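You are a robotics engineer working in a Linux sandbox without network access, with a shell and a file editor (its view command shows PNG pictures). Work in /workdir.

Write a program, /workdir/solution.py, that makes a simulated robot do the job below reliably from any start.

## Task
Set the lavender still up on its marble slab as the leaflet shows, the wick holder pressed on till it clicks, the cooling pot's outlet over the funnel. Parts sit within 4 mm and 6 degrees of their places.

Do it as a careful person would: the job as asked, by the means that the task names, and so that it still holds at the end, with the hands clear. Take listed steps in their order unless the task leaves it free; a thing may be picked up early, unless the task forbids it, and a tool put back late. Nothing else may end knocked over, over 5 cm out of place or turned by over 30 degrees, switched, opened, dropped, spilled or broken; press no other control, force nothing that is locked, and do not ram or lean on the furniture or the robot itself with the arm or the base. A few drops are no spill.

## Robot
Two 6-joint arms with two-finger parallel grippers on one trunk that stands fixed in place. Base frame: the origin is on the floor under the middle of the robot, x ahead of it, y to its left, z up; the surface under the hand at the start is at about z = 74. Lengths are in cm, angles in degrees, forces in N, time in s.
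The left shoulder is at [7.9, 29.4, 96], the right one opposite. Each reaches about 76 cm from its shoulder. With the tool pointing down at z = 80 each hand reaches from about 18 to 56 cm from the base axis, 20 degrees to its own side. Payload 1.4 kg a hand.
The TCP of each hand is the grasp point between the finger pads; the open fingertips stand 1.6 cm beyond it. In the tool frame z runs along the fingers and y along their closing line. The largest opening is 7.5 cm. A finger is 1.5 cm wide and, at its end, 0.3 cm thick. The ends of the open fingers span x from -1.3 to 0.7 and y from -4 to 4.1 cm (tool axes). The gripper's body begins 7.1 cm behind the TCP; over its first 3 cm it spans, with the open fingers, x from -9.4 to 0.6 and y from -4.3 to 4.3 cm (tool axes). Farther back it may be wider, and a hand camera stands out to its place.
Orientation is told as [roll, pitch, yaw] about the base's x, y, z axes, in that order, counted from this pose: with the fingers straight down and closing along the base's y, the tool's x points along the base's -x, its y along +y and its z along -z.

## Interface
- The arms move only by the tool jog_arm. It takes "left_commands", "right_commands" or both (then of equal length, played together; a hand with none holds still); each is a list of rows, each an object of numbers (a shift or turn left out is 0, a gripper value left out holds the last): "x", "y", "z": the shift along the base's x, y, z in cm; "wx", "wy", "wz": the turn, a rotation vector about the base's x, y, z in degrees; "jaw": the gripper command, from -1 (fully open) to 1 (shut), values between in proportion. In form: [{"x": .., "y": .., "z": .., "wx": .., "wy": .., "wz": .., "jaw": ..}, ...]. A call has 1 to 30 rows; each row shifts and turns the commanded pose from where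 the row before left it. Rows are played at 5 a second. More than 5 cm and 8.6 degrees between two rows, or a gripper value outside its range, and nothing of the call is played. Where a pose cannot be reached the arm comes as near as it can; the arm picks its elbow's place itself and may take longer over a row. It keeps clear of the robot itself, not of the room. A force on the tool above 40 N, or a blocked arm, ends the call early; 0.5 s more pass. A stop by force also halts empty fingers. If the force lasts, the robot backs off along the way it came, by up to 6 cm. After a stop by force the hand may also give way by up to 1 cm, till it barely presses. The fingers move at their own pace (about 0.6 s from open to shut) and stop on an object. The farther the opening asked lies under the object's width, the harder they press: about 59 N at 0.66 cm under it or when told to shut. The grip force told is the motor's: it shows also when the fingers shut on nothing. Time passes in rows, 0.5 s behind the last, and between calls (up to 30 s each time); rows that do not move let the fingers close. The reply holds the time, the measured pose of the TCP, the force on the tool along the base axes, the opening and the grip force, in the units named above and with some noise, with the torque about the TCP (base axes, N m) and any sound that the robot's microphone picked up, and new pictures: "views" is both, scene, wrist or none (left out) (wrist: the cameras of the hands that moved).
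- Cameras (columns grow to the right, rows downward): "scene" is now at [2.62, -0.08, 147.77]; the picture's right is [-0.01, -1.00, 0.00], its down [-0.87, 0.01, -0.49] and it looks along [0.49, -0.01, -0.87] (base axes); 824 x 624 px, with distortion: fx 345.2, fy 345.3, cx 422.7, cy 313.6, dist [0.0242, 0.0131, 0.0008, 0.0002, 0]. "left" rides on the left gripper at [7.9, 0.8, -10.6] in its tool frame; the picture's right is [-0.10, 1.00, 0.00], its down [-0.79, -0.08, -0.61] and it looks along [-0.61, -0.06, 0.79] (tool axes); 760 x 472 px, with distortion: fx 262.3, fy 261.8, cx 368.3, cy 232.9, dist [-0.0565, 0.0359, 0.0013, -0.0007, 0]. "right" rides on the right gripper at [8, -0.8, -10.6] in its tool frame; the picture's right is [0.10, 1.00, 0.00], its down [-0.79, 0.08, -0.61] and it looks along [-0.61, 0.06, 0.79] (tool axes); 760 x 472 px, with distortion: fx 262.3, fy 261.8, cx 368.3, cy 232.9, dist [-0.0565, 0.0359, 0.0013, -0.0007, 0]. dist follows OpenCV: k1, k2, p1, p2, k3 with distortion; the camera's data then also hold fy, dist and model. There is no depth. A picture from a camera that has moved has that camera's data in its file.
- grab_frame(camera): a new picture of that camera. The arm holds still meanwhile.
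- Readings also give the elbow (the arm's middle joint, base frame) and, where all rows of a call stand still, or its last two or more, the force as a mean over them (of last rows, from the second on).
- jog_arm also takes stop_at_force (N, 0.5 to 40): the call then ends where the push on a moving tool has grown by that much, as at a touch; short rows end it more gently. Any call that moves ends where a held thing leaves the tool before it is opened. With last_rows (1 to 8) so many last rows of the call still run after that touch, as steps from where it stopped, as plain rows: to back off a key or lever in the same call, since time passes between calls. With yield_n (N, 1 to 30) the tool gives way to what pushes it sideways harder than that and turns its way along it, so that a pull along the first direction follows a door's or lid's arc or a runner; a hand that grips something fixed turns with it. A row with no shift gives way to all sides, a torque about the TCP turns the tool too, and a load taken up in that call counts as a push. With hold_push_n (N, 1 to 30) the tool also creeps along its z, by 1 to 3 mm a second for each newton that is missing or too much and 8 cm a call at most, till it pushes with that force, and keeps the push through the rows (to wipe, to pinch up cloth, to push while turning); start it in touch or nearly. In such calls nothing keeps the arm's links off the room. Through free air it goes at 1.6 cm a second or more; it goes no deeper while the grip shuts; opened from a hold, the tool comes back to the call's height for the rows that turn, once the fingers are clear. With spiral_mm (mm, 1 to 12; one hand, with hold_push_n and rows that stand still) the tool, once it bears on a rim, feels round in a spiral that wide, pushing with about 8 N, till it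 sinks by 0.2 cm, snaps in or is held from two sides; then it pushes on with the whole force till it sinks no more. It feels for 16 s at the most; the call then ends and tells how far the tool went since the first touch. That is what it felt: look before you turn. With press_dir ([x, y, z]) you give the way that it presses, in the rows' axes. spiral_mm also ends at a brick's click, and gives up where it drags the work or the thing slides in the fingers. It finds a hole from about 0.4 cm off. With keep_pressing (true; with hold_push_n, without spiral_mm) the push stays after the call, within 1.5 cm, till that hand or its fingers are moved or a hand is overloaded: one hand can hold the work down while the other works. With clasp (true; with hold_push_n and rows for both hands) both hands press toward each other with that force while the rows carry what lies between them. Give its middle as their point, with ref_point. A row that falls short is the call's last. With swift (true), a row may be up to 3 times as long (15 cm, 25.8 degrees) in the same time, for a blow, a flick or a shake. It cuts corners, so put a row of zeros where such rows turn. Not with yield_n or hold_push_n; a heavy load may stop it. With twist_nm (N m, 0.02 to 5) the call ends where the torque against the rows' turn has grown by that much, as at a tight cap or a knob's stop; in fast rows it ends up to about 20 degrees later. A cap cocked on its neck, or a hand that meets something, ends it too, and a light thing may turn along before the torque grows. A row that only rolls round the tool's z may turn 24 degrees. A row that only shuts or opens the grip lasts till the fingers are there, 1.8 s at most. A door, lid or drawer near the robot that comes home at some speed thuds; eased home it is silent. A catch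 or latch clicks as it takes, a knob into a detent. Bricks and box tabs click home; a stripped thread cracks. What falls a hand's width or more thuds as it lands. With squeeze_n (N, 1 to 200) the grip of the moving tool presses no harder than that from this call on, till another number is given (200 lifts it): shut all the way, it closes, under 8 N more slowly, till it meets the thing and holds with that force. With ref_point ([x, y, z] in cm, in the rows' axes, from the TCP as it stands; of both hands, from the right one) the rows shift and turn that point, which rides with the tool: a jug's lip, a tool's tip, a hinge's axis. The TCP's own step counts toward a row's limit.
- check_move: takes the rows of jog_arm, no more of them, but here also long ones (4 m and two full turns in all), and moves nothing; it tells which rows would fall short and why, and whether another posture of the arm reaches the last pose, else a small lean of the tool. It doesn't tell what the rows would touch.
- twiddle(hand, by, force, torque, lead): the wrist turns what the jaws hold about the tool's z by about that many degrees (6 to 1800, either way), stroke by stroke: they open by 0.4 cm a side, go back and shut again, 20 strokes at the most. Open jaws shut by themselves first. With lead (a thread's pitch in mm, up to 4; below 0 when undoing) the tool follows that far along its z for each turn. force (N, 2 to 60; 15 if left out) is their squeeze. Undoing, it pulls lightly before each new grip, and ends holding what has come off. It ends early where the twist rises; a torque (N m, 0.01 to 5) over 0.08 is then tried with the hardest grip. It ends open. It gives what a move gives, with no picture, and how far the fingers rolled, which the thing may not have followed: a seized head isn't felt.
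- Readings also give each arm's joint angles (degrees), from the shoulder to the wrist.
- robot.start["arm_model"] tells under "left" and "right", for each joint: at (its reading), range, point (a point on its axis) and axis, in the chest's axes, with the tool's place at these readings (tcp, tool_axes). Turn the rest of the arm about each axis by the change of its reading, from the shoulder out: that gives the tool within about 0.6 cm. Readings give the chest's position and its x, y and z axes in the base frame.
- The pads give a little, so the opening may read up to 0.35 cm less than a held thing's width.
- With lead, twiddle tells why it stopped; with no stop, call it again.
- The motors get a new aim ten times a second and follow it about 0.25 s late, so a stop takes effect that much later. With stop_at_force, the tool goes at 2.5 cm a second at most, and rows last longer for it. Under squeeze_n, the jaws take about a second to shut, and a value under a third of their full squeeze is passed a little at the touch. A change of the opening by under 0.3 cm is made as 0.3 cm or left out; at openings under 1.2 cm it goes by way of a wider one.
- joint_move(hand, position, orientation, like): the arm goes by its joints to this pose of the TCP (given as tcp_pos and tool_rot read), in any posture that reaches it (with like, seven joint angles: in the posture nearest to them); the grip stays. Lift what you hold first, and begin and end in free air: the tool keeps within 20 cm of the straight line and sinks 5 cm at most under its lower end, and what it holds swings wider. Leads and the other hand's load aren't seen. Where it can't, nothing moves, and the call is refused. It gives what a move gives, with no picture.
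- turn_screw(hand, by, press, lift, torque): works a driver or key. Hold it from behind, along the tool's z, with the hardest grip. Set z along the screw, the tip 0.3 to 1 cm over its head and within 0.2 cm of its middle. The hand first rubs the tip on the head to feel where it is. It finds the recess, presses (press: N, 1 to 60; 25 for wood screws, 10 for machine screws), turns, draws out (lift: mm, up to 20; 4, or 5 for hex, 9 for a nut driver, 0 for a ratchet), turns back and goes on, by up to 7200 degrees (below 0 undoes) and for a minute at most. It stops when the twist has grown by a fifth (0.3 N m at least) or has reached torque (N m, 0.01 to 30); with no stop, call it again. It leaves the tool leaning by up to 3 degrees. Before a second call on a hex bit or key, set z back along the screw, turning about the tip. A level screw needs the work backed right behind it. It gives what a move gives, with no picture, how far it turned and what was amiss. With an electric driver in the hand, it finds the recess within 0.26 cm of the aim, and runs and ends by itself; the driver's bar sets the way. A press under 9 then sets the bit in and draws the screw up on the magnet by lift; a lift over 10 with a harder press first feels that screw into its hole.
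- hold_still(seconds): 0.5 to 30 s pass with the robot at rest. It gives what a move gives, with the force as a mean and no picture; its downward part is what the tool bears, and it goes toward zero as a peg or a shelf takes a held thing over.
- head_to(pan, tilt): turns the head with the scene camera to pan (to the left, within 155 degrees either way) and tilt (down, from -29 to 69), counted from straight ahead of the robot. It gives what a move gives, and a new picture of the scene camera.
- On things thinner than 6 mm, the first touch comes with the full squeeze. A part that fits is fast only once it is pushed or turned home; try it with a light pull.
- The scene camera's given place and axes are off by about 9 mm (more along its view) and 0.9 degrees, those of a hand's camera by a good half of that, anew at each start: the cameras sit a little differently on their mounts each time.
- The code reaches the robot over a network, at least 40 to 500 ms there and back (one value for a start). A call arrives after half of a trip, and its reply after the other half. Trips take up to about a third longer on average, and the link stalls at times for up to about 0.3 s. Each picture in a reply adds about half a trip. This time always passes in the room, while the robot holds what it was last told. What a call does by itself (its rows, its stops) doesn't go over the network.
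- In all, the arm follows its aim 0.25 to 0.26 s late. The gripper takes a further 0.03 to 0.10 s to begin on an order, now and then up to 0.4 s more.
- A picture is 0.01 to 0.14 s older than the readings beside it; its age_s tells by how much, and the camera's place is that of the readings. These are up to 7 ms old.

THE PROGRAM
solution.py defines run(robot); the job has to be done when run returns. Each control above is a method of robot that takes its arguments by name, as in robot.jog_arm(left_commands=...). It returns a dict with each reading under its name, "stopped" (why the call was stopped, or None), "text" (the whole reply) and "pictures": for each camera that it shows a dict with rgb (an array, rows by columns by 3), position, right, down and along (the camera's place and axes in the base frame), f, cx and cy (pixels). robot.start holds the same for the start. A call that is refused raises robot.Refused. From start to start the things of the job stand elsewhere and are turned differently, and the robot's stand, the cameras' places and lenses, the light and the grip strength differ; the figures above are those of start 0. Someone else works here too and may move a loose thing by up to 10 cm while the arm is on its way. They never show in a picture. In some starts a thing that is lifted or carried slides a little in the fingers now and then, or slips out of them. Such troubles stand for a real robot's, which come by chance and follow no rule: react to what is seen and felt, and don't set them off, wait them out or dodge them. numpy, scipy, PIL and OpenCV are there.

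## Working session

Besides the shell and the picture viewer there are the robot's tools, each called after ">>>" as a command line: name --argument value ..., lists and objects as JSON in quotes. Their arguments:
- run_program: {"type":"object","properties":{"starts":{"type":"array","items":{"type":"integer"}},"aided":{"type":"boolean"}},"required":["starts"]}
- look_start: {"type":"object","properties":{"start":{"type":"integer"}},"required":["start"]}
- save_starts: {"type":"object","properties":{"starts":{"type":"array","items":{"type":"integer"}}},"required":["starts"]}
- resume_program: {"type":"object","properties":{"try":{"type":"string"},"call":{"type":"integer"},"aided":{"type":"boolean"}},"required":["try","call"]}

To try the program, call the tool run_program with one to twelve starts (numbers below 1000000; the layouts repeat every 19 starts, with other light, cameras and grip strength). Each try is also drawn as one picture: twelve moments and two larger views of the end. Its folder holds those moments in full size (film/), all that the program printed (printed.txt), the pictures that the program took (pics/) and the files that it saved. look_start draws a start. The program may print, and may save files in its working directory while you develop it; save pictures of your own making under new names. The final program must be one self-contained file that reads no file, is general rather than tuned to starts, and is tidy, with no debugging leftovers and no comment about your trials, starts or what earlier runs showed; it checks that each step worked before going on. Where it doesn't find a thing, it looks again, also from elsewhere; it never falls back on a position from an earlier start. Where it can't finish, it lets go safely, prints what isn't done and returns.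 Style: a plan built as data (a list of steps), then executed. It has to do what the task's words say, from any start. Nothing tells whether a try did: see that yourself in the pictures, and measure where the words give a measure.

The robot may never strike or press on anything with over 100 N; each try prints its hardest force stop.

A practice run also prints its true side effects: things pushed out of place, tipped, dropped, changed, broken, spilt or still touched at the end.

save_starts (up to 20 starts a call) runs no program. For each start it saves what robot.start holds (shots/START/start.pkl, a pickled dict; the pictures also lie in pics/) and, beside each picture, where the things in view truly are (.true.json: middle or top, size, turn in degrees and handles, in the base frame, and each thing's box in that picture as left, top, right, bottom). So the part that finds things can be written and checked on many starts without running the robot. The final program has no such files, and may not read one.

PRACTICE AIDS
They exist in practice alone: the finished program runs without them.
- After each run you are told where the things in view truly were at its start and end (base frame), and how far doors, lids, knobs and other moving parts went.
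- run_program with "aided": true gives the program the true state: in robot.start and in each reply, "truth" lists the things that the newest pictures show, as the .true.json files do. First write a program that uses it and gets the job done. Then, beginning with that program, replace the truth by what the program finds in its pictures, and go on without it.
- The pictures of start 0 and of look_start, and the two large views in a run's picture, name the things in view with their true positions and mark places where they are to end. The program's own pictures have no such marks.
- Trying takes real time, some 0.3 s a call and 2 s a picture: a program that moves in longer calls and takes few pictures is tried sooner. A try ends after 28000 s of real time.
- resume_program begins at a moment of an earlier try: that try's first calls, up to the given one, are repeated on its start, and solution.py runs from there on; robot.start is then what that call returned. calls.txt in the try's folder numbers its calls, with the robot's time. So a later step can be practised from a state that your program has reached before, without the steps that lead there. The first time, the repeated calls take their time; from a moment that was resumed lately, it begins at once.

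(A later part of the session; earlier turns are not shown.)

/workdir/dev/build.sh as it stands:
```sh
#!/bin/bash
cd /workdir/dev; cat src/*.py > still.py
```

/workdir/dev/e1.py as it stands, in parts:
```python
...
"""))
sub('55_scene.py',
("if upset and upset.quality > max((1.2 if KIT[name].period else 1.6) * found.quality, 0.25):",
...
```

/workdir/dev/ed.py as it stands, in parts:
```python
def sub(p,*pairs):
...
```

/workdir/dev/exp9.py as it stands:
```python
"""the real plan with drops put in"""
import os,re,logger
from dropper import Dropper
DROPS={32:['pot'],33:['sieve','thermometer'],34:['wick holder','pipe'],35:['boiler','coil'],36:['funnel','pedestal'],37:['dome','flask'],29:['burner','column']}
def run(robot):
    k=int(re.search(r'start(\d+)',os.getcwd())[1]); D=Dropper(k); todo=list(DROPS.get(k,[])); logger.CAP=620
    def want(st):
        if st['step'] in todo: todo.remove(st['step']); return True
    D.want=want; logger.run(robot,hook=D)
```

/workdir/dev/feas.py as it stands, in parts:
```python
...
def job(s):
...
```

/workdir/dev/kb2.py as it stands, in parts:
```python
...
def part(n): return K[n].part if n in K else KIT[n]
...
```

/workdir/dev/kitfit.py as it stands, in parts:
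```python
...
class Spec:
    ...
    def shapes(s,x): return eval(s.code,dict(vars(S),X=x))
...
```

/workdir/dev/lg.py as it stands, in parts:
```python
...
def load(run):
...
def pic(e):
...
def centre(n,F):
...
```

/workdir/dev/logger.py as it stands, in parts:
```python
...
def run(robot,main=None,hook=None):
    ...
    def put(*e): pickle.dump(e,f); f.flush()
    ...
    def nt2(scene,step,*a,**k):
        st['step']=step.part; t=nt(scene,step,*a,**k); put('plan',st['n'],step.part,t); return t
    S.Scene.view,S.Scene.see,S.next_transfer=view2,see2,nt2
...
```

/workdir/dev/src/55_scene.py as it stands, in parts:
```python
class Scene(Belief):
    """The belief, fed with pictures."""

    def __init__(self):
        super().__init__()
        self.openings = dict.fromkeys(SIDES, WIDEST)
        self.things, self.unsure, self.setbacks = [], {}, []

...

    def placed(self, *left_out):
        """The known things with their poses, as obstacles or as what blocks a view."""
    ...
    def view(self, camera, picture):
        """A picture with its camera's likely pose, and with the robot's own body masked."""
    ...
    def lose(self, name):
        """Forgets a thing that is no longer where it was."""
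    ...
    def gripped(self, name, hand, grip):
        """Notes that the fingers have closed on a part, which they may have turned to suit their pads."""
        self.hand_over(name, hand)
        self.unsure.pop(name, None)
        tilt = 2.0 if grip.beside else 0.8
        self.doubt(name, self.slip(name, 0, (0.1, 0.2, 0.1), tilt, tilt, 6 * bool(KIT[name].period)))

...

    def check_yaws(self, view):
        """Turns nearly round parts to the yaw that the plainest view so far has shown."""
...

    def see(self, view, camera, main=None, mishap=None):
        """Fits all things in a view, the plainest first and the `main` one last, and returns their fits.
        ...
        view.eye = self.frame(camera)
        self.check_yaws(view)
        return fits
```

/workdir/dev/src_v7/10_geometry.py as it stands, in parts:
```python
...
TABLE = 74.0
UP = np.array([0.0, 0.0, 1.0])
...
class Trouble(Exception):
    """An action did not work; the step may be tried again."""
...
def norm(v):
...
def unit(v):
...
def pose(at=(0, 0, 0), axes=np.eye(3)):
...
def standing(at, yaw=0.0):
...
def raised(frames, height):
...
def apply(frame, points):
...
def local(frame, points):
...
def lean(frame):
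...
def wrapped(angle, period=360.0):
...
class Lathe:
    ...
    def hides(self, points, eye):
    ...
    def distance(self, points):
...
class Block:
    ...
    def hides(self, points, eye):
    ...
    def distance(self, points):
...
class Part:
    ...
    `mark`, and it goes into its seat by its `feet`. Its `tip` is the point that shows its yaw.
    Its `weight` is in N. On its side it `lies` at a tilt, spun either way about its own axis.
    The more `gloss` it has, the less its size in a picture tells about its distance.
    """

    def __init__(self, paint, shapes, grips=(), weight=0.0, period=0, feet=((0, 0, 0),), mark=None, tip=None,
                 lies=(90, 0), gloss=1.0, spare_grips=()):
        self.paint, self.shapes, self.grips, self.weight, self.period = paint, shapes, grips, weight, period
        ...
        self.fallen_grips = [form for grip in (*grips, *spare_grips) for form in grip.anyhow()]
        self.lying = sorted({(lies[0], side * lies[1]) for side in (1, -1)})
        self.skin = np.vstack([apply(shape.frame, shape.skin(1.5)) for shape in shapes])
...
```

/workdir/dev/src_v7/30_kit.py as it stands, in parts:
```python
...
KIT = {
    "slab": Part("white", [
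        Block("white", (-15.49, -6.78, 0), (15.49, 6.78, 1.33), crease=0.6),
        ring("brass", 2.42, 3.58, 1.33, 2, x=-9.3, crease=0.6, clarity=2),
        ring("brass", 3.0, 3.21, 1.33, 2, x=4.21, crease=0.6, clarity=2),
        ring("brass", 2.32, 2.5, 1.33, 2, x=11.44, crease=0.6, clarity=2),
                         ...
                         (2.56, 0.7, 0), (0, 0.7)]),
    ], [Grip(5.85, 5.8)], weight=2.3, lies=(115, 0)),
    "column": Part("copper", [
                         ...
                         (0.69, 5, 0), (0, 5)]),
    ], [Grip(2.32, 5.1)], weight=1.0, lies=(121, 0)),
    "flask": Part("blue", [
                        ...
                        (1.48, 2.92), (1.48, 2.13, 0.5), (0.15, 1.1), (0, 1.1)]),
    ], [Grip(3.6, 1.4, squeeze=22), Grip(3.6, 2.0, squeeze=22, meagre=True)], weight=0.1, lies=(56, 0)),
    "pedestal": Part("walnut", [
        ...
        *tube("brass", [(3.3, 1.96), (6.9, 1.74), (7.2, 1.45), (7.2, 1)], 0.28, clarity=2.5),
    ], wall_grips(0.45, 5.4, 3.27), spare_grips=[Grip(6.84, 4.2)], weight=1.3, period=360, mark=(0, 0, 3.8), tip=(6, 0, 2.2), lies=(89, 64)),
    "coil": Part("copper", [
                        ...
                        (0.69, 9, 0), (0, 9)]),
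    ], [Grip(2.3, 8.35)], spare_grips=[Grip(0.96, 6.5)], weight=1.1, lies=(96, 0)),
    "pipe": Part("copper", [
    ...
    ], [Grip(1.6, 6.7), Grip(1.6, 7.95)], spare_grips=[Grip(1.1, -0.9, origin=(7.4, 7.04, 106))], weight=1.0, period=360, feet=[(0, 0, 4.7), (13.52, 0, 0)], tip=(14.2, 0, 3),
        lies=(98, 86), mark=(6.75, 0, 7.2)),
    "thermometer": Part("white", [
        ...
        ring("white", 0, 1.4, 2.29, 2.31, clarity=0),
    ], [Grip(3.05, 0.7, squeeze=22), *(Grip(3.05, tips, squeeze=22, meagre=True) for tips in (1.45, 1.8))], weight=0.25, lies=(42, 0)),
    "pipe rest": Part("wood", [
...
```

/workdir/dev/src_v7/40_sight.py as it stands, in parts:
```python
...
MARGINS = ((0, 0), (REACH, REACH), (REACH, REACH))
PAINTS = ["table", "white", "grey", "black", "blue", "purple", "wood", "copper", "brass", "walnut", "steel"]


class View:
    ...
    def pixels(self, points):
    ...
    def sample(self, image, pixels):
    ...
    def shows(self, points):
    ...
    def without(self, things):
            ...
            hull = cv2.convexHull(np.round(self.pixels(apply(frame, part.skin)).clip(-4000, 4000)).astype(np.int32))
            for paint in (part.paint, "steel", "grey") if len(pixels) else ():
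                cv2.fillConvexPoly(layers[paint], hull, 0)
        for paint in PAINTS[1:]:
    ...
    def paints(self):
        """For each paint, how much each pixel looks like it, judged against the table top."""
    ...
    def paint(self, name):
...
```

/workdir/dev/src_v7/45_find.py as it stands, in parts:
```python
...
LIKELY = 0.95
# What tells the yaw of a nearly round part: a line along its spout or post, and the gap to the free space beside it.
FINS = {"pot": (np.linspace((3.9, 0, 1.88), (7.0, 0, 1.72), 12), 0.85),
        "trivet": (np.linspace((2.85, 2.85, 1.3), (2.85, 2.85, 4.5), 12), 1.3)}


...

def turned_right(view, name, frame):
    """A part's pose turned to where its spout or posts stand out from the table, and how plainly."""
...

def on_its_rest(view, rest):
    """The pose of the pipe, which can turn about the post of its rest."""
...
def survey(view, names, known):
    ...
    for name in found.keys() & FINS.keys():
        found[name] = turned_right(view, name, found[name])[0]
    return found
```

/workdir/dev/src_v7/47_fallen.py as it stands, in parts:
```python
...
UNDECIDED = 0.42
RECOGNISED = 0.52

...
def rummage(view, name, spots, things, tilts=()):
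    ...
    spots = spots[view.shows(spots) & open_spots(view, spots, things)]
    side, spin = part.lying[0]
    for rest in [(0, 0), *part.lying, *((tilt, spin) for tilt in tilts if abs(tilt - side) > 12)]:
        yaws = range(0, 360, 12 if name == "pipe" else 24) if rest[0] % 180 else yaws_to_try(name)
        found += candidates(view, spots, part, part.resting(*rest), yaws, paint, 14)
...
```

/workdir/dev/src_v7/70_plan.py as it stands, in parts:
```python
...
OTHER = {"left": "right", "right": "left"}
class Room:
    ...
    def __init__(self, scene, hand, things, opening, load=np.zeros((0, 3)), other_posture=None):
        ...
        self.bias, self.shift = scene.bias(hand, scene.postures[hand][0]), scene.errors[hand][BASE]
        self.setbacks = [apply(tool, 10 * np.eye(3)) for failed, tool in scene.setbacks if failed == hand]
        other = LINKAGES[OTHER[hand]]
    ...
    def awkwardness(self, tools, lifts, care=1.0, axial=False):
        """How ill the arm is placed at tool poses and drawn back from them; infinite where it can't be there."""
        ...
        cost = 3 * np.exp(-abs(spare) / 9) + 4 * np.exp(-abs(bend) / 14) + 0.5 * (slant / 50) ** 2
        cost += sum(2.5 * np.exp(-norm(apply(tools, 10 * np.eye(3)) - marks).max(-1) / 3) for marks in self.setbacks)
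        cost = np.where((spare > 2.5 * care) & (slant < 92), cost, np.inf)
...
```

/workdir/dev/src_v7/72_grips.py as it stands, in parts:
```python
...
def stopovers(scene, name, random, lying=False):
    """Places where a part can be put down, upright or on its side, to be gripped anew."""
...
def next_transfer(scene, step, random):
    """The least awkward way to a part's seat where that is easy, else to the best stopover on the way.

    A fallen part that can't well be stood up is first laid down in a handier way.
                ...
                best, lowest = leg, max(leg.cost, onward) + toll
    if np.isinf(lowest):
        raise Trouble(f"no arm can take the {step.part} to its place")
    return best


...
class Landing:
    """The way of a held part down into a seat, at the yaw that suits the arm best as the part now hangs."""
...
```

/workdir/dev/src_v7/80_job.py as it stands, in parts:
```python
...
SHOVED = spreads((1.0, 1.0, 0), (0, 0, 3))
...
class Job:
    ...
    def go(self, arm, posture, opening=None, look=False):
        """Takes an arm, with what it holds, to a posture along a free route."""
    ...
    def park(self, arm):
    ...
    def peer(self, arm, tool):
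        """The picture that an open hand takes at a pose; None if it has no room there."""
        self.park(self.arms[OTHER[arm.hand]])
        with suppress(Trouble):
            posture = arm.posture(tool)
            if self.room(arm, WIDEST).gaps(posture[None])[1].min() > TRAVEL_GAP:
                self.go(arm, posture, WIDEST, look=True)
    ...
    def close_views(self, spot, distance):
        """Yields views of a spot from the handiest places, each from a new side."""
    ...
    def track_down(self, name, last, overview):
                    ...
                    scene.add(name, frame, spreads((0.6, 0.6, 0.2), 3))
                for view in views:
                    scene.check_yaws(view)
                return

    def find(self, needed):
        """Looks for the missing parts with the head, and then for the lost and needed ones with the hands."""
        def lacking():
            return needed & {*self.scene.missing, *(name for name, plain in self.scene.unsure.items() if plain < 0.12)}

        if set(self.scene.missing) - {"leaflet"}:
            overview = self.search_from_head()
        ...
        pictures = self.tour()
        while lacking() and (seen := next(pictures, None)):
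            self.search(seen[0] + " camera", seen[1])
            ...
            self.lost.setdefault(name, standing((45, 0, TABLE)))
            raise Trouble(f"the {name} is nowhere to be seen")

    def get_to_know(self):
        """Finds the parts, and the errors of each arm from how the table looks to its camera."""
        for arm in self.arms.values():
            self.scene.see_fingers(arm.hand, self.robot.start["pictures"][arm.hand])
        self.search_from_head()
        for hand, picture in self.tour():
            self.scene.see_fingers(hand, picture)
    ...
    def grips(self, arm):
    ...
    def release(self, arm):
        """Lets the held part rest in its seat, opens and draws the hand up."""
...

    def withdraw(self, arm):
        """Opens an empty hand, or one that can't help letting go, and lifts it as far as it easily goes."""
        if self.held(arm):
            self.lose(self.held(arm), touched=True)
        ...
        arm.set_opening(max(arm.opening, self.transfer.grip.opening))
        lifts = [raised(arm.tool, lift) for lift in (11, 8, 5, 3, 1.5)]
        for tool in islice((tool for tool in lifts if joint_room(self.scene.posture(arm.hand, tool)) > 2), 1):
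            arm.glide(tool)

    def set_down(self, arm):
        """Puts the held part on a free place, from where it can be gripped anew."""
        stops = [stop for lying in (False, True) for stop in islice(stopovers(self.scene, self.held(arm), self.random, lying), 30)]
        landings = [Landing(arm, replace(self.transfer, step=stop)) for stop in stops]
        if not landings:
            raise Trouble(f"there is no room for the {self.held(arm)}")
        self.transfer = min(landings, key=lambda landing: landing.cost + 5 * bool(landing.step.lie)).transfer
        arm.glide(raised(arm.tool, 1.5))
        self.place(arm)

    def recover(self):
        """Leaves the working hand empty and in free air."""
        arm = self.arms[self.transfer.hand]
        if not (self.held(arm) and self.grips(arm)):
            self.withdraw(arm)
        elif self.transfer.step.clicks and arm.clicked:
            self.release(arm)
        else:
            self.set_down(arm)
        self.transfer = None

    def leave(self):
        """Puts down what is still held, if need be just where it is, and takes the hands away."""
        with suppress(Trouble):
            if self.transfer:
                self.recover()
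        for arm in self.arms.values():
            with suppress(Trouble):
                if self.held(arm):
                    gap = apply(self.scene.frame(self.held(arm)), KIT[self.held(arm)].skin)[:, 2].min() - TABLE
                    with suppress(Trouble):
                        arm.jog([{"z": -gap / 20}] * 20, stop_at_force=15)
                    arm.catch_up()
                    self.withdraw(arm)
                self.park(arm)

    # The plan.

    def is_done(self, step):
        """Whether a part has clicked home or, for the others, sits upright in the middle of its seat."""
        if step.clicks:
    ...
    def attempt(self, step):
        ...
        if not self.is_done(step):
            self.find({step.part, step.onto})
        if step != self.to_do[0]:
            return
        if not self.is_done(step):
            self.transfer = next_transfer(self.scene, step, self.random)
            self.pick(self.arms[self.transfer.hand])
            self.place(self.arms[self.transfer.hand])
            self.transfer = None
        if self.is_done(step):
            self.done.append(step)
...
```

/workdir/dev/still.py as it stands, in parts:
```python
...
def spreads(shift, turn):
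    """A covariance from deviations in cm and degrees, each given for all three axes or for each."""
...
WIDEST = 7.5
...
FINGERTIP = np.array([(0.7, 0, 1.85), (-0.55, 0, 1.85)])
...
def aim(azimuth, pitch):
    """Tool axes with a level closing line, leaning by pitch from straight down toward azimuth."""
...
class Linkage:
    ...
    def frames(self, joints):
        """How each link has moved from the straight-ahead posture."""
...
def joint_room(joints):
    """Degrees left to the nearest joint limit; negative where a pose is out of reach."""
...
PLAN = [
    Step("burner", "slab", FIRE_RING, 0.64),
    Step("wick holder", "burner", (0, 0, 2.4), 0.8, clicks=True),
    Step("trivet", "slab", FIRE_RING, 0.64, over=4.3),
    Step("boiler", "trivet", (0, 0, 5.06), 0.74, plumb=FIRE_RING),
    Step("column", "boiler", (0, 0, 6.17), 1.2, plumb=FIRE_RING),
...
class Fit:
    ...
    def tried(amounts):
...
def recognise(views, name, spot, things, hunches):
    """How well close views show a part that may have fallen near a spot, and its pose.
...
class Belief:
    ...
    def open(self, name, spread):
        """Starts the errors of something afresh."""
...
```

```bash
cd /workdir/dev; export OMP_NUM_THREADS=1 OPENBLAS_NUM_THREADS=1; cat > e2.py <<'EOF'
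from ed import sub
import re
s=open('src/45_find.py').read()
a=s.index('def turned_right'); b=s.index('def on_its_rest')
s=s[:a]+'''def fin_scores(view, name, frame, others):
    """How plainly a part's spout or posts show if it is turned by 0, 2, 4 ... degrees; below 0 where they are missed."""
    part, (line, gap, paints), eye = KIT[name], FINS[name], view.eye[:3, 3]
    points = apply(frame @ standing((0, 0, 0), np.arange(0, 360, 2.0)), line)
    across = gap * unit(np.cross(points[:, -1:] - points[:, :1], points - eye))
    colour = np.max([view.paint(paint) for paint in paints], axis=0)
    on, left, right = (view.sample(colour, view.pixels(points + k * across)) for k in (0, 1, -1))
    points = points.reshape(-1, 3)
    seen = view.shows(points)
    for body, place in [(part.shapes[0], frame), *others]:
        seen &= ~body.hides(local(place, points), local(place, eye))
    scores = ((on - 0.2) * (1 - np.maximum(left, right)) * seen.reshape(on.shape)).mean(1)
    nearness = min(1, 30 / norm(eye - frame[:3, 3]))
    return nearness * gaussian_filter1d(scores.reshape(-1, part.period // 2).mean(0), 1.5, mode="wrap")


'''+s[b:]
open('src/45_find.py','w').write(s)
sub('45_find.py',
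("""# What tells the yaw of a nearly round part: a line along its spout or post, and the gap to the free space beside it.
FINS = {"pot": (np.linspace((3.9, 0, 1.88), (7.0, 0, 1.72), 12), 0.85),
        "trivet": (np.linspace((2.85, 2.85, 1.3), (2.85, 2.85, 4.5), 12), 1.3)}
""","""# What tells the yaw of a nearly round part: a line along its spout or post, the gap to the free space
# beside that, and its paints.
FINS = {"pot": (np.linspace((3.9, 0, 1.88), (7.0, 0, 1.72), 12), 0.85, ("brass", "copper")),
        "trivet": (np.linspace((2.85, 2.85, 1.3), (2.85, 2.85, 4.5), 12), 1.3, ("black",))}
"""),
("""        found[name] = turned_right(view, name, found[name])[0]
""","""        found[name] = found[name] @ standing((0, 0, 0), 2.0 * fin_scores(view, name, found[name], []).argmax())
"""))
s=open('src/55_scene.py').read()
a=s.index('    def check_yaws'); b=s.index('    def see(self')
s=s[:a]+'''    def check_yaw(self, view, name):
        """Adds up what the views show of a nearly round part's yaw, and turns it to suit, till that is plain."""
        scores = self.unsure.pop(name) + fin_scores(view, name, self.frame(name), self.placed(name))
        best = scores.argmax()
        if abs(wrapped(2 * best, KIT[name].period)) > 10:
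            self.frames[name] = self.frames[name] @ standing((0, 0, 0), 2.0 * best)
            spin = np.r_[0, 0, 0, np.radians(5) * self.frames[name][:3, 2]]
            self.doubt(name, np.outer(spin, spin))
            scores = np.roll(scores, -best)
        if scores.max() < max(scores[9:-8].max(), 0) + 0.7:
            self.unsure[name] = scores

'''+s[b:]
open('src/55_scene.py','w').write(s)
sub('55_scene.py',
("""        self.check_yaws(view)
""","""        for name in fits.keys() & self.unsure.keys():
            if fits[name].quality > 0.25:
                self.check_yaw(view, name)
"""),
("""        self.hand_over(name, hand)
        self.unsure.pop(name, None)
""","""        self.hand_over(name, hand)
"""),
("self.things, self.unsure, self.setbacks = [], {}, []","self.things, self.unsure, self.tried = [], {}, []"),
('''    """The belief, fed with pictures."""
''','''    """The belief, fed with pictures.

    It also keeps the scores of the yaws that are still `unsure`, and the hands and tool poses `tried` for gripping.
    """
'''))
sub('70_plan.py',
("self.setbacks = [apply(tool, 10 * np.eye(3)) for failed, tool in scene.setbacks if failed == hand]","self.tried = [apply(tool, 10 * np.eye(3)) for used, tool in scene.tried if used == hand]"),
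("for marks in self.setbacks)","for marks in self.tried)"))
sub('40_sight.py',
('''"copper", "brass", "walnut", "steel"]
''','''"copper", "brass", "walnut", "steel"]
BROWNS = ("copper", "brass", "walnut")
'''),
("""            for paint in (part.paint, "steel", "grey") if len(pixels) else ():
""","""            for paint in (part.paint, "steel", "grey", *BROWNS * (part.paint in BROWNS)) if len(pixels) else ():
"""))
sub('10_geometry.py',
("""    Its `weight` is in N. On its side it `lies` at a tilt, spun either way about its own axis.
    The more `gloss` it has, the less its size in a picture tells about its distance.
""","""    Its `weight` is in N. On its side it `lies` at some tilts, with a `spin` either way about its
    own axis; then its `spare_grips` serve too. The more `gloss` it has, the less its size in a
    picture tells about its distance.
"""),
("lies=(90, 0), gloss=1.0","lies=(90,), spin=0, gloss=1.0"),
("self.lying = sorted({(lies[0], side * lies[1]) for side in (1, -1)})","self.lying = sorted(set(product(lies, (spin, -spin))))"))
sub('30_kit.py',("lies=(115, 0)","lies=(115,)"),("lies=(121, 0)","lies=(121,)"),("lies=(56, 0)","lies=(56, 90)"),("lies=(89, 64)","lies=(89,), spin=64"),
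("lies=(96, 0)","lies=(96,)"),("lies=(98, 86)","lies=(98,), spin=86"),("lies=(42, 0)","lies=(42, 90)"))
sub('47_fallen.py',
("""    side, spin = part.lying[0]
    for rest in [(0, 0), *part.lying, *((tilt, spin) for tilt in tilts if abs(tilt - side) > 12)]:
""","""    leaning = [(tilt, part.lying[0][1]) for tilt in tilts if all(abs(tilt - side) > 12 for side, _ in part.lying)]
    for rest in [(0, 0), *part.lying, *leaning]:
"""))
s=open('src/80_job.py').read()
a=s.index('    def set_down'); b=s.index('    # The plan.')
s=s[:a]+'''    def set_down(self, arm):
        """Puts the held part on a free place, from where it can be gripped anew."""
        stops = [stop for lying in (False, True) for stop in islice(stopovers(self.scene, self.held(arm), self.random, lying), 30)]
        landings = [Landing(arm, replace(self.transfer, step=stop)) for stop in stops]
        best = min(landings, key=lambda landing: landing.cost + 5 * bool(landing.step.lie), default=None)
        if not best or np.isinf(best.cost):
            return self.shed(arm)
        self.transfer = best.transfer
        self.place(arm)

    def shed(self, arm):
        """Lets the held part go just above a free place on the table, as upright as the arm can hold it there."""
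        name, room = self.held(arm), self.room(arm, WIDEST)
        axes = aim(*np.meshgrid(np.arange(0, 360, 45.0), np.arange(-15, 55, 15.0))).reshape(-1, 3, 3)
        lowest = (np.vstack([room.load, FINGERTIP]) @ axes[:, 2].T).min(0)
        spots = self.random.uniform((33, -35, TABLE + 0.6), (58, 35, TABLE + 0.6), (60, 1, 3))
        tools = pose(spots - np.outer(lowest, UP), axes).reshape(-1, 4, 4)
        held = tools @ self.scene.frames[name]
        middles = apply(held, KIT[name].middle)[:, 0]
        gaps = np.min([part.distance(local(frame, middles)) for part, frame in room.things], axis=0) - KIT[name].radius
        costs = room.awkwardness(tools, (0, 6)) + 0.1 * lean(held) + 2 * np.maximum(4 - gaps, 0)
        if np.isinf(costs.min()):
            raise Trouble(f"there is no room for the {name}")
        tool = tools[costs.argmin()]
        self.go(arm, arm.posture(raised(tool, 6)))
        arm.glide(raised(tool, -0.3), stride=0.8)
        self.withdraw(arm)

    def recover(self):
        """Leaves the working hand empty and in free air."""
        arm = self.arms[self.transfer.hand]
        if not (self.held(arm) and self.grips(arm)):
            self.withdraw(arm)
        elif self.transfer.step.clicks and arm.clicked:
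            self.release(arm)
        else:
            self.lift(arm, 1.5)
            self.set_down(arm) if self.transfer.step in self.plan else self.shed(arm)
        self.transfer = None

    def leave(self):
        """Puts down what is still held and takes the hands away."""
        for _ in range(4):
            with suppress(Trouble):
                if self.transfer:
                    self.recover()
                for arm in self.arms.values():
                    self.park(arm)

'''+s[b:]
open('src/80_job.py','w').write(s)
sub('80_job.py',
("""    def withdraw(self, arm):
        \"\"\"Opens an empty hand, or one that can't help letting go, and lifts it as far as it easily goes.\"\"\"
""","""    def lift(self, arm, height):
        \"\"\"Lifts a hand by a height, or as far as it easily goes.\"\"\"
        lifts = [raised(arm.tool, share * height) for share in (1, 0.7, 0.45, 0.25, 0.12)]
        for tool in islice((tool for tool in lifts if joint_room(self.scene.posture(arm.hand, tool)) > 2), 1):
            arm.glide(tool)

    def withdraw(self, arm):
        \"\"\"Opens a hand and lifts it; what it held has to be looked for.\"\"\"
"""),
("""        lifts = [raised(arm.tool, lift) for lift in (11, 8, 5, 3, 1.5)]
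        for tool in islice((tool for tool in lifts if joint_room(self.scene.posture(arm.hand, tool)) > 2), 1):
            arm.glide(tool)
""","""        self.lift(arm, 11)
"""),
("""                for view in views:
                    scene.check_yaws(view)
                return
""","""                for view in views:
                    if name in scene.unsure:
                        scene.check_yaw(view, name)
                return
"""),
("""        def lacking():
            return needed & {*self.scene.missing, *(name for name, plain in self.scene.unsure.items() if plain < 0.12)}

""",""),
("while lacking() and (seen","while needed.intersection(self.scene.missing) and (seen"),
("""            raise Trouble(f"the {name} is nowhere to be seen")
""","""            raise Trouble(f"the {name} is nowhere to be seen")

    def check_tip(self, name):
        \"\"\"Looks at a part from up to three sides, till it is plain which way its tip points.\"\"\"
        views = islice(self.close_views(apply(self.scene.frame(name), KIT[name].mark)[0], 14), 3)
        while KIT[name].tip and name in self.scene.unsure and next(views, None):
            pass
"""),
("""        self.park(self.arms[OTHER[arm.hand]])
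        self.go(arm, arm.posture(tool(transfer.rise)), grip.opening, look=True)
        scene.doubt(name, SHOVED)
""","""        scene.tried.append((arm.hand, tool(0)))
        self.park(self.arms[OTHER[arm.hand]])
        self.go(arm, arm.posture(tool(transfer.rise)), grip.opening, look=True)
        scene.doubt(name, SHOVED)
"""),
("""            self.find({step.part, step.onto})
""","""            self.find({step.part, step.onto})
            self.check_tip(step.part)
"""),
("""            self.transfer = next_transfer(self.scene, step, self.random)
""","""            self.transfer = next_transfer(self.scene, step, self.random)
            if not self.transfer:
                self.lose(step.part)
                raise Trouble(f"no arm can take the {step.part} to its place")
"""))
sub('72_grips.py',
("""    if np.isinf(lowest):
        raise Trouble(f"no arm can take the {step.part} to its place")
    return best
""","""    return best if np.isfinite(lowest) else None
"""),
("else to the best stopover on the way.\n","else to the best stopover, else None.\n"))
EOF
python e2.py; ./build.sh; grep -n "turned_right\|check_yaws\|setbacks" *.py | grep -v "^e[0-9]"; cat fake.py
```

```text
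fake.py:90:S.View=MockView; S.fit=mock_fit; S.survey=mock_survey; S.turned_right=lambda v,n,f:(f,.3); S.Scene.presence=lambda s,n,f:f.quality
"""offline stand-in: friction model, mocked vision"""
from feas import *
import feas, time, traceback
PIC={k:{a:b for a,b in p.items()} for k,p in pickle.load(open('../shots/0/start.pkl','rb'))['pictures'].items()}
class Fake:
    class Refused(Exception): pass
    def __init__(s,seed):
        s.rng=r=np.random.default_rng(seed); s.W=frames(L[seed%19]); st=pickle.load(open(f'../shots/{seed%19}/start.pkl','rb'))
        s.q={h:np.delete(st[h+'_joint angles'],2) for h in SIDES}; s.cmd={h:LINKAGES[h].tool(s.q[h]) for h in SIDES}; s.off={h:np.clip(r.normal(0,1.8,6),-4,4) for h in SIDES}
        s.mount={h:nudged(MOUNTS[h],r.normal(0,[.3]*3+[.003]*3)) for h in SIDES}; s.w={h:7.5 for h in SIDES}; s.held={h:None for h in SIDES}; s.t=0; s.pics=0; s.calls=0; s.low=(9,''); s.notes=[]; s.drops=list(r.choice([p.part for p in PLAN],int(os.environ.get('DROPS',0)),replace=False))
        s.head=View(PIC['scene']).eye; s.true_head=nudged(s.head,r.normal(0,[.5]*3+[.008]*3)); s.start=s.reply(SIDES)
    def tool(s,h): return LINKAGES[h].tool(s.q[h]+s.off[h])
    def reply(s,cams=()):
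        s.calls+=1; s.t+=.7; R={'stopped':None,'text':'','time':s.t,'pictures':{}}
        for h in SIDES:
            T=LINKAGES[h].tool(s.q[h]); R[h+'_tcp_pos']=T[:3,3].round(2); R[h+'_tool_rot']=Rotation.from_matrix(T[:3,:3]@POINTING_DOWN).as_euler('xyz',degrees=True).round(1); R[h+'_gripper_width']=s.w[h]
            if s.held[h]: s.W[s.held[h][0]]=s.tool(h)@s.held[h][1]
        for c in cams: s.pics+=1; R['pictures'][c]=dict(PIC[c],true=(s.true_head if c=='scene' else s.tool(c)@s.mount[c],dict(s.W),None if c=='scene' else s.tool(c)))
        return R
    def head_to(s,pan,tilt): return s.reply(['scene'])
    def hold_still(s,seconds): return s.reply()
    def joint_move(s,hand,position,orientation,like):
        s.cmd[hand]=pose(position,Rotation.from_euler('xyz',orientation,degrees=True).as_matrix()@POINTING_DOWN); return s.reply()
    def jog_arm(s,left_commands=None,right_commands=None,views=None,hold_push_n=None,**k):
        h='left' if left_commands else 'right'; rows=left_commands or right_commands; assert 1<=len(rows)<=30; lk=LINKAGES[h]; M=lk.weight_moments(s.q[h]); jit=s.rng.normal(0,JITTER); path=[]
        for r in rows:
            m=np.array([r.get(a,0) for a in ROW_KEYS]); assert norm(m[:3])<=5 and norm(m[3:])<=8.6; s.cmd[h]=nudged(s.cmd[h],m*np.repeat([1,np.pi/180],3)); c=lk.solve(s.cmd[h]); M=lk.weight_moments(c); c=c-SAG_PER_MOMENT*M; band=FRICTION_LAG+LAG_PER_MOMENT*abs(M)+jit; s.t+=.2
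            if s.held[h] and np.isfinite(c).all(): c=c-KIT[s.held[h][0]].weight*np.degrees(lk.jacobian(c,apply(s.tool(h)@s.held[h][1],KIT[s.held[h][0]].middle)[0])[2])/100/STIFFNESS
            assert np.isfinite(c).all()
            s.q[h]=np.clip(s.q[h],c-band,c+band); path.append(s.q[h]+s.off[h])
            if 'jaw' in r: s.jaw(h,(1-r['jaw'])*3.75)
            if s.held[h] and s.held[h][0] in s.drops and (s.tool(h)@s.held[h][1])[2,3]>s.W[s.held[h][0]][2,3]+3:
                n=s.held[h][0]; s.drops.remove(n); s.held[h]=None; s.w[h]=0; s.cmd={a:LINKAGES[a].tool(s.q[a]) for a in SIDES}
                if n=='pipe' or s.rng.random()<float(os.environ.get('FALL',.8)):
                    for k in range(500):
                        F=standing(np.r_[apply(s.W[n],KIT[n].mark)[0,:2]+s.rng.normal(0,1.5+k/25,2),74],s.rng.uniform(0,360))@KIT[n].resting(*KIT[n].lying[s.rng.integers(len(KIT[n].lying))])
                        if all(KIT[m].distance(local(G,apply(F,KIT[n].skin))).min()>0 for m,G in s.W.items() if m!=n): s.W[n]=F; break
                R=s.reply(); R['stopped']='left the tool'; return R
        hd=s.held[h]; sc=S.Scene(); room=Room(sc,h,[(KIT[n],F) for n,F in s.W.items() if not(hd and n==hd[0])],s.w[h],other_posture=s.q[OTHER[h]]); g=room.gaps(np.array(path))[1]
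        if g.min()<s.low[0]: s.low=(round(g.min(),2),np.unravel_index(g.argmin(),g.shape)[1].item(),s.now)
        if hold_push_n and hd: s.q[h]=lk.solve(raised(s.tool(h),s.W['burner'][2,3]+2.4-(s.tool(h)@hd[1])[2,3]))-s.off[h]; R=s.reply([h] if views else ()); R['text']='sound: a click'; return R
        return s.reply([h] if views else ())
    def jaw(s,h,w):
        T=s.tool(h); s.t+=.5
        if w<.1 and not s.held[h]:
            for n,F in s.W.items():
                for g in KIT[n].grips:
                    p=local(F,apply(T,PAD+[0,-g.beside,0]))[0]
                    if norm(p[:2])<.6 and abs(p[2]-g.tips-1.1)<.9:
                        rel=np.linalg.inv(T)@F; rel[1,3]-=local(T,apply(F,np.array([0,0,p[2]])))[0,1]+g.beside; s.held[h]=(n,rel); s.w[h]=g.width-.1; return
        if s.held[h]:
            if w<s.w[h]: return
            n=s.held[h][0]; F=T@s.held[h][1]; s.held[h]=None; z=74; e=None
            for st in PLAN+[PIPE_AT_REST]:
                a=apply(s.W[st.onto],np.array(st.seat))[0]
                if st.part==n and norm(a-F[:3,3])<1.5: z=a[2]; e=F[:3,3]-a
            if e is None or norm(e[:2])>.2 or abs(e[2])>.3: s.notes.append(f'{n}:{e if e is None else e.round(2)}')
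            s.W[n]=standing((*F[:2,3],z),heading(F[:3,0])) if lean(F)<20 else raised(F,74-apply(F,KIT[n].skin)[:,2].min())
        s.w[h]=w
    now=''
class MockView(View):
    def __init__(s,p):
        s.true=p.get('true'); s.rgb=p['rgb']; s.dist=np.array(p['dist'],float); s.focal=np.array([p['f'],p['fy']]); s.centre=np.array([p['cx'],p['cy']])
        s.eye=pose(p['position'],Rotation.from_matrix(np.array([p['right'],p['down'],p['along']]).T).as_matrix()); s.tones=np.ones((472,760,1),np.float32); s.free=np.pad(np.ones(np.subtract(s.rgb.shape[:2],6),np.uint8),3)
def mock_fit(view,part,expected,spread,others=()):
    eye,W,tool=view.true; F=tool if part is Fingers else W[next(n for n in KIT if KIT[n] is part)]; F=view.eye@np.linalg.inv(eye)@F
    if part is not Fingers and not part.period: F=F@standing((0,0,0),heading(local(F,expected[:3,1][None]+F[:3,3])[0])-90)
    o=Outline(view,part,expected,others)
    if not o.enough: return None
    J=o.drawn(expected)[2]; info=(J.T*o.weights*.5)@J; K=np.linalg.inv(spread+np.diag(np.repeat([.02,.002],3)**2)); z=motion_between(expected,F)
    d=np.linalg.solve(info+K,info@z+J.T@(np.sqrt(o.weights*.5)*np.random.normal(0,.7,len(J)))); su=d@K@d
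    return Fit(nudged(expected,d),info,K@d,.55 if su<40 else .1,su,o)
def mock_survey(view,names,known):
    eye,W,_=view.true; out={}
    for n in names:
        F=W[n]
        if lean(F)>10 or F[2,3]>74.8: continue
        m=apply(F,KIT[n].mark); p=view.pixels(apply(view.eye@np.linalg.inv(eye),m)); out[n]=pose(view.meeting(p,m[0,2])[0]-m[0])@F
    return out
def seen_at(view,n):
    eye,W,_=view.true; return view.eye@np.linalg.inv(eye)@W[n]
def mock_spots(view,name,last,things):
    m=apply(view.true[1][name],KIT[name].mark)[0]; return [m+np.random.normal(0,1,3)*LEVEL]
def mock_recognise(views,name,spot,things,hunches):
    F=seen_at(views[-1],name)
    return (.9,nudged(F,np.random.normal(0,[.15]*3+[.02]*3))) if norm(apply(F,KIT[name].mark)[0,:2]-spot[:2])<6.5 else (.3,None)
S.likely_spots=mock_spots; S.recognise=mock_recognise
def mock_push(a,posture,forces,point): a.bear(-forces[-1],point); a.clicked|=max(forces)>10
S.Arm.push=mock_push
S.View=MockView; S.fit=mock_fit; S.survey=mock_survey; S.turned_right=lambda v,n,f:(f,.3); S.Scene.presence=lambda s,n,f:f.quality
def one(seed):
    R=Fake(seed); t0=time.time(); out=[]; nt=S.next_transfer
    def spy(scene,step,*a,**k):
        R.now=step.part; t=nt(scene,step,*a,**k); out.append(f'{step.part[:2]}{"" if t.step==step else "_" if t.step.lie else "*"}{t.hand[0]}{np.degrees(np.arccos(-t.tool[2,2])):.0f}'+(f'({t.cost:.0f})' if t.cost>3.5 else '')); return t
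    S.next_transfer=spy; S.print=lambda *a:out.append('['+' '.join(map(str,a))+']')
    try: S.run(R)
    except Exception: out.append(traceback.format_exc())
    S.next_transfer=nt
    return f'{seed} '+' '.join(out)+f' | sim {R.t:.0f} calls {R.calls} pics {R.pics} cpu {time.time()-t0:.0f} low {R.low} {R.notes}'
if __name__=='__main__':
    with Pool(2) as p:
        for r in p.imap(one,[int(a) for a in sys.argv[1:]]): print(r,flush=True)
```

```bash
cd /workdir/dev; export OMP_NUM_THREADS=1 OPENBLAS_NUM_THREADS=1; python - <<'EOF'
s=open('fake.py').read()
s=s.replace("S.turned_right=lambda v,n,f:(f,.3)","S.fin_scores=lambda v,n,f,o:np.eye(KIT[n].period//2)[0]*.3")
s=s.replace("""t=nt(scene,step,*a,**k); out.append(""","""t=nt(scene,step,*a,**k); t and out.append(""")
s=s.replace("""    try: S.run(R)
""","""    place=S.Job.place; sd=S.Job.set_down; sheds=list(R.rng.choice([p.part for p in PLAN],int(os.environ.get('SHEDS',0)),replace=False))
    def place2(job,arm):
        if job.held(arm) in sheds: sheds.remove(job.held(arm)); job.carry(arm); raise Trouble('practice')
        place(job,arm)
    S.Job.place=place2; S.Job.set_down=S.Job.shed if sheds else sd
    try: S.run(R)
""").replace("    S.next_transfer=nt\n","    S.next_transfer=nt; S.Job.place=place; S.Job.set_down=sd\n")
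open('fake.py','w').write(s)
s=open('logger.py').read()
s=s.replace("put('plan',st['n'],step.part,t); return t","t and put('plan',st['n'],step.part,t); return t")
open('logger.py','w').write(s)
EOF
SHEDS=5 timeout 560 python fake.py 0 3 10 13 2>&1 | cut -c1-1500
```

```text
0 bul15 wil15 trl15 bol25 col25 sil35 [Trouble with the sieve: practice.] sil35 dol35 flr15 [Trouble with the flask: practice.] flr15 fur15 [Trouble with the funnel: practice.] fur15 per35 por25 cor35 [Trouble with the coil: practice.] cor35 pir58 [Trouble with the pipe: practice.] pi*r35 pir58 thr42 [The still is set up.] | sim 719 calls 363 pics 152 cpu 141 low (np.float64(-0.13), 40, 'pipe') ['wick holder:[ 0.29 -0.19  0.01]', 'trivet:[-0.13  0.18 -0.09]', 'sieve:None', 'flask:None', 'funnel:None', 'coil:None', 'pipe:None', 'pipe:[-0.01 -0.35 -0.04]']
3 bul35 wil15 [Trouble with the wick holder: practice.] wil15 trl15 bol25 [Trouble with the boiler: practice.] bol25 col25 [Trouble with the column: practice.] col25 sil35 [Trouble with the sieve: practice.] sil35 dol35 flr47 fur47 [Trouble with the funnel: practice.] ful42 per35 por42 cor47 pir50 thr42 [The still is set up.] | sim 728 calls 368 pics 145 cpu 118 low (np.float64(0.11), 39, 'pipe') ['wick holder:None', 'boiler:None', 'boiler:[-0.13  0.17  0.06]', 'column:None', 'sieve:None', 'funnel:None', 'funnel:[-0.22  0.04 -0.05]', 'pot:[-0.26 -0.01 -0.23]', 'coil:[-0.06  0.04 -0.32]']
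10 bul25 wil42 [Trouble with the wick holder: practice.] wil25 trl25 bol35 [Trouble with the boiler: practice.] bol35 col47 sir42 dol42 flr15 fur15 per15 po*r25 por15 cor35 [Trouble with the coil: practice.] cor35 pir47 [Trouble with the pipe: practice.] pir50 thr60(12) [Trouble with the thermometer: practice.] thr42 [The still is set up.] | sim 739 calls 373 pics 152 cpu 119 low (np.float64(0.05), 39, 'pipe') ['burner:[-0.16  0.16 -0.14]', 'wick holder:None', 'wick holder:[-0.14 -0.17 -0.  ]', 'boiler:None', 'boiler:[-0.34  0.02 -0.31]', 'flask:[-0.02 -0.3  -0.07]', 'pot:None', 'coil:None', 'coil:[ 0.11 -0.17 -0.1 ]', 'pipe:None', 'thermometer:None']
13 bul35 wil35 trl35 bol42 [Trouble with the boiler: practice.] bor35 col42 sil50 [Trouble with the sieve: practice.] sir35 dol50 flr35 [Trouble with the flask: practice.] flr25 fur42 per0 por25 [Trouble with the pot: practice.] por15 cor25 pir70(5) [Trouble with the pipe: practice.] pir47(4) [Trouble with the pipe: the fingers did not close on the pipe as they should.] pir56(4) thr42 [The still is set up.] | sim 738 calls 371 pics 151 cpu 114 low (np.float64(-0.75), 44, 'pipe') ['burner:[-0.21  0.15 -0.43]', 'wick holder:[-0.24  0.14 -0.08]', 'boiler:None', 'boiler:[-0.22 -0.2  -0.1 ]', 'sieve:None', 'flask:None', 'pot:None', 'pipe:None', 'pipe:[-0.19  0.07 -0.1 ]', 'thermometer:[-0.27 -0.13 -0.25]']
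```

```bash
cd /workdir/dev; export OMP_NUM_THREADS=1 OPENBLAS_NUM_THREADS=1; cat > rec.py <<'EOF'
"""recognise again from the logged close views"""
from lg import *
import time
def again(run,name,ns,spot=None,plan=True):
    E=load(run); es=[e for e in E if e[0]=='see' and e[1] in ns]; views=[]
    for e in es:
        sc=pickle.loads(e[5]); sc.tried=[]; v=sc.view(e[3],pic(e)); v.eye=e[8][e[3]]; views.append(v)
    T=[e[9][name] for e in E if e[0]=='see' and e[1]<=max(ns) and name in e[9]][-1]
    F=es[-1][8]; things=[(KIT[m],F[m]) for m in sc.things if m!=name]
    if spot is None: spot=np.array(T['centre'])
    t0=time.time(); score,frame=recognise(views,name,np.array(spot),things,[])
    print(run,name,ns,f'score {score:.2f}',frame is not None and (centre(name,frame),round(lean(frame))),'true',T['centre'],T.get('tilt'),f'{time.time()-t0:.0f}s')
    if plan and score>RECOGNISED:
        sc.lose(name); sc.add(name,frame,spreads((.6,.6,.2),3)); t=next_transfer(sc,next(s for s in PLAN if s.part==name),np.random.default_rng(0)); print('   ',t and (t.cost,t.hand,t.step,t.grip),f'{time.time()-t0:.0f}s')
if __name__=='__main__':
    again('035_start33','thermometer',(290,292)); again('035_start29','burner',(76,),(66,27,75))
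    for run in ('035_start32','035_start33','035_start34','035_start35','035_start36','035_start37'):
        E=load(run); last=[]
        for e in E:
            if e[0]=='see' and 'close_views' in e[10]: last.append(e[1])
            if e[0]=='plan' and last: again(run,e[2],tuple(last[-2:]),plan=False); last=[]
EOF
timeout 560 python rec.py
```

```text
035_start33 thermometer (290, 292) score 0.78 (array([ 52.96, -32.44,  75.87]), 141) true [53.6, -31.3, 75.8] 141 13s
    (np.float64(5.623189216772921), 'right', Step(part='thermometer', onto='', seat=(np.float64(37.62060036195996), np.float64(-18.06679201970055), 74.0), depth=0.3, over=0.0, clicks=False, also='', turn=np.float64(263.54883001315835), plumb=(), snug=False, lie=(90, 0)), Grip(width=3.05, tips=0.7, beside=0.0, squeeze=22, pitches=(-180, 180), meagre=True, bite=0.45, play=1.4, origin=(0, 0, 0))) 49s
035_start29 burner (76,) score 0.48 (array([67.33, 26.16, 75.76]), 120) true [55.6, 15.1, 75.9] 148 3s
035_start32 pot (232, 234) score 1.31 (array([ 48.1 , -32.38,  76.53]), 89) true [48.3, -31.7, 76.6] 89 14s
035_start33 sieve (134, 136) score 0.88 (array([54.37, 16.86, 77.16]), 1) true [53.9, 17.7, 77.0] 0 8s
035_start34 wick holder (56, 58) score 1.14 (array([55.37, 36.6 , 75.08]), 0) true [55.4, 36.3, 74.9] 0 5s
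035_start34 pipe (271, 273) score 1.01 (array([ 56.61, -36.5 ,  76.76]), 98) true [56.0, -36.8, 76.8] 99 11s
035_start35 boiler (98, 102) score 1.31 (array([53.12,  9.56, 77.6 ]), 1) true [53.6, 8.8, 77.7] 0 16s
035_start35 coil (272, 274) score 1.18 (array([ 39.7 , -53.6 ,  76.43]), 97) true [39.6, -53.8, 76.5] 96 13s
035_start36 funnel (213, 215) score 1.25 (array([ 59.6 , -14.75,  75.13]), 59) true [60.6, -14.2, 75.1] 58 11s
035_start36 pedestal (264, 266) score 1.27 (array([ 34.91, -22.43,  77.32]), 76) true [35.9, -22.3, 77.5] 76 19s
035_start37 dome (150, 152) score 1.40 (array([37.26, 48.25, 77.24]), 1) true [38.3, 48.3, 77.3] 0 15s
035_start37 flask (184, 186) score 1.28 (array([ 38.01, -18.21,  76.35]), 2) true [38.2, -18.3, 76.5] 0 9s
```

```bash
cd /workdir/dev; sed -i 's/^RECOGNISED = 0.52/RECOGNISED = 0.58/' src/47_fallen.py; ./build.sh; python - <<'EOF'
import re
s=open('exp9.py').read()
s=re.sub(r"DROPS=\{.*\}","DROPS={52:['thermometer'],57:['burner','column'],58:['trivet','funnel'],59:['thermometer','wick holder']}",s)
open('exp9.py','w').write(s)
EOF
rm -rf src_v8; cp -r src src_v8; cat ../solution.py
```

```text
import sys; sys.path.insert(0,'/workdir/dev')
from exp9 import run
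```

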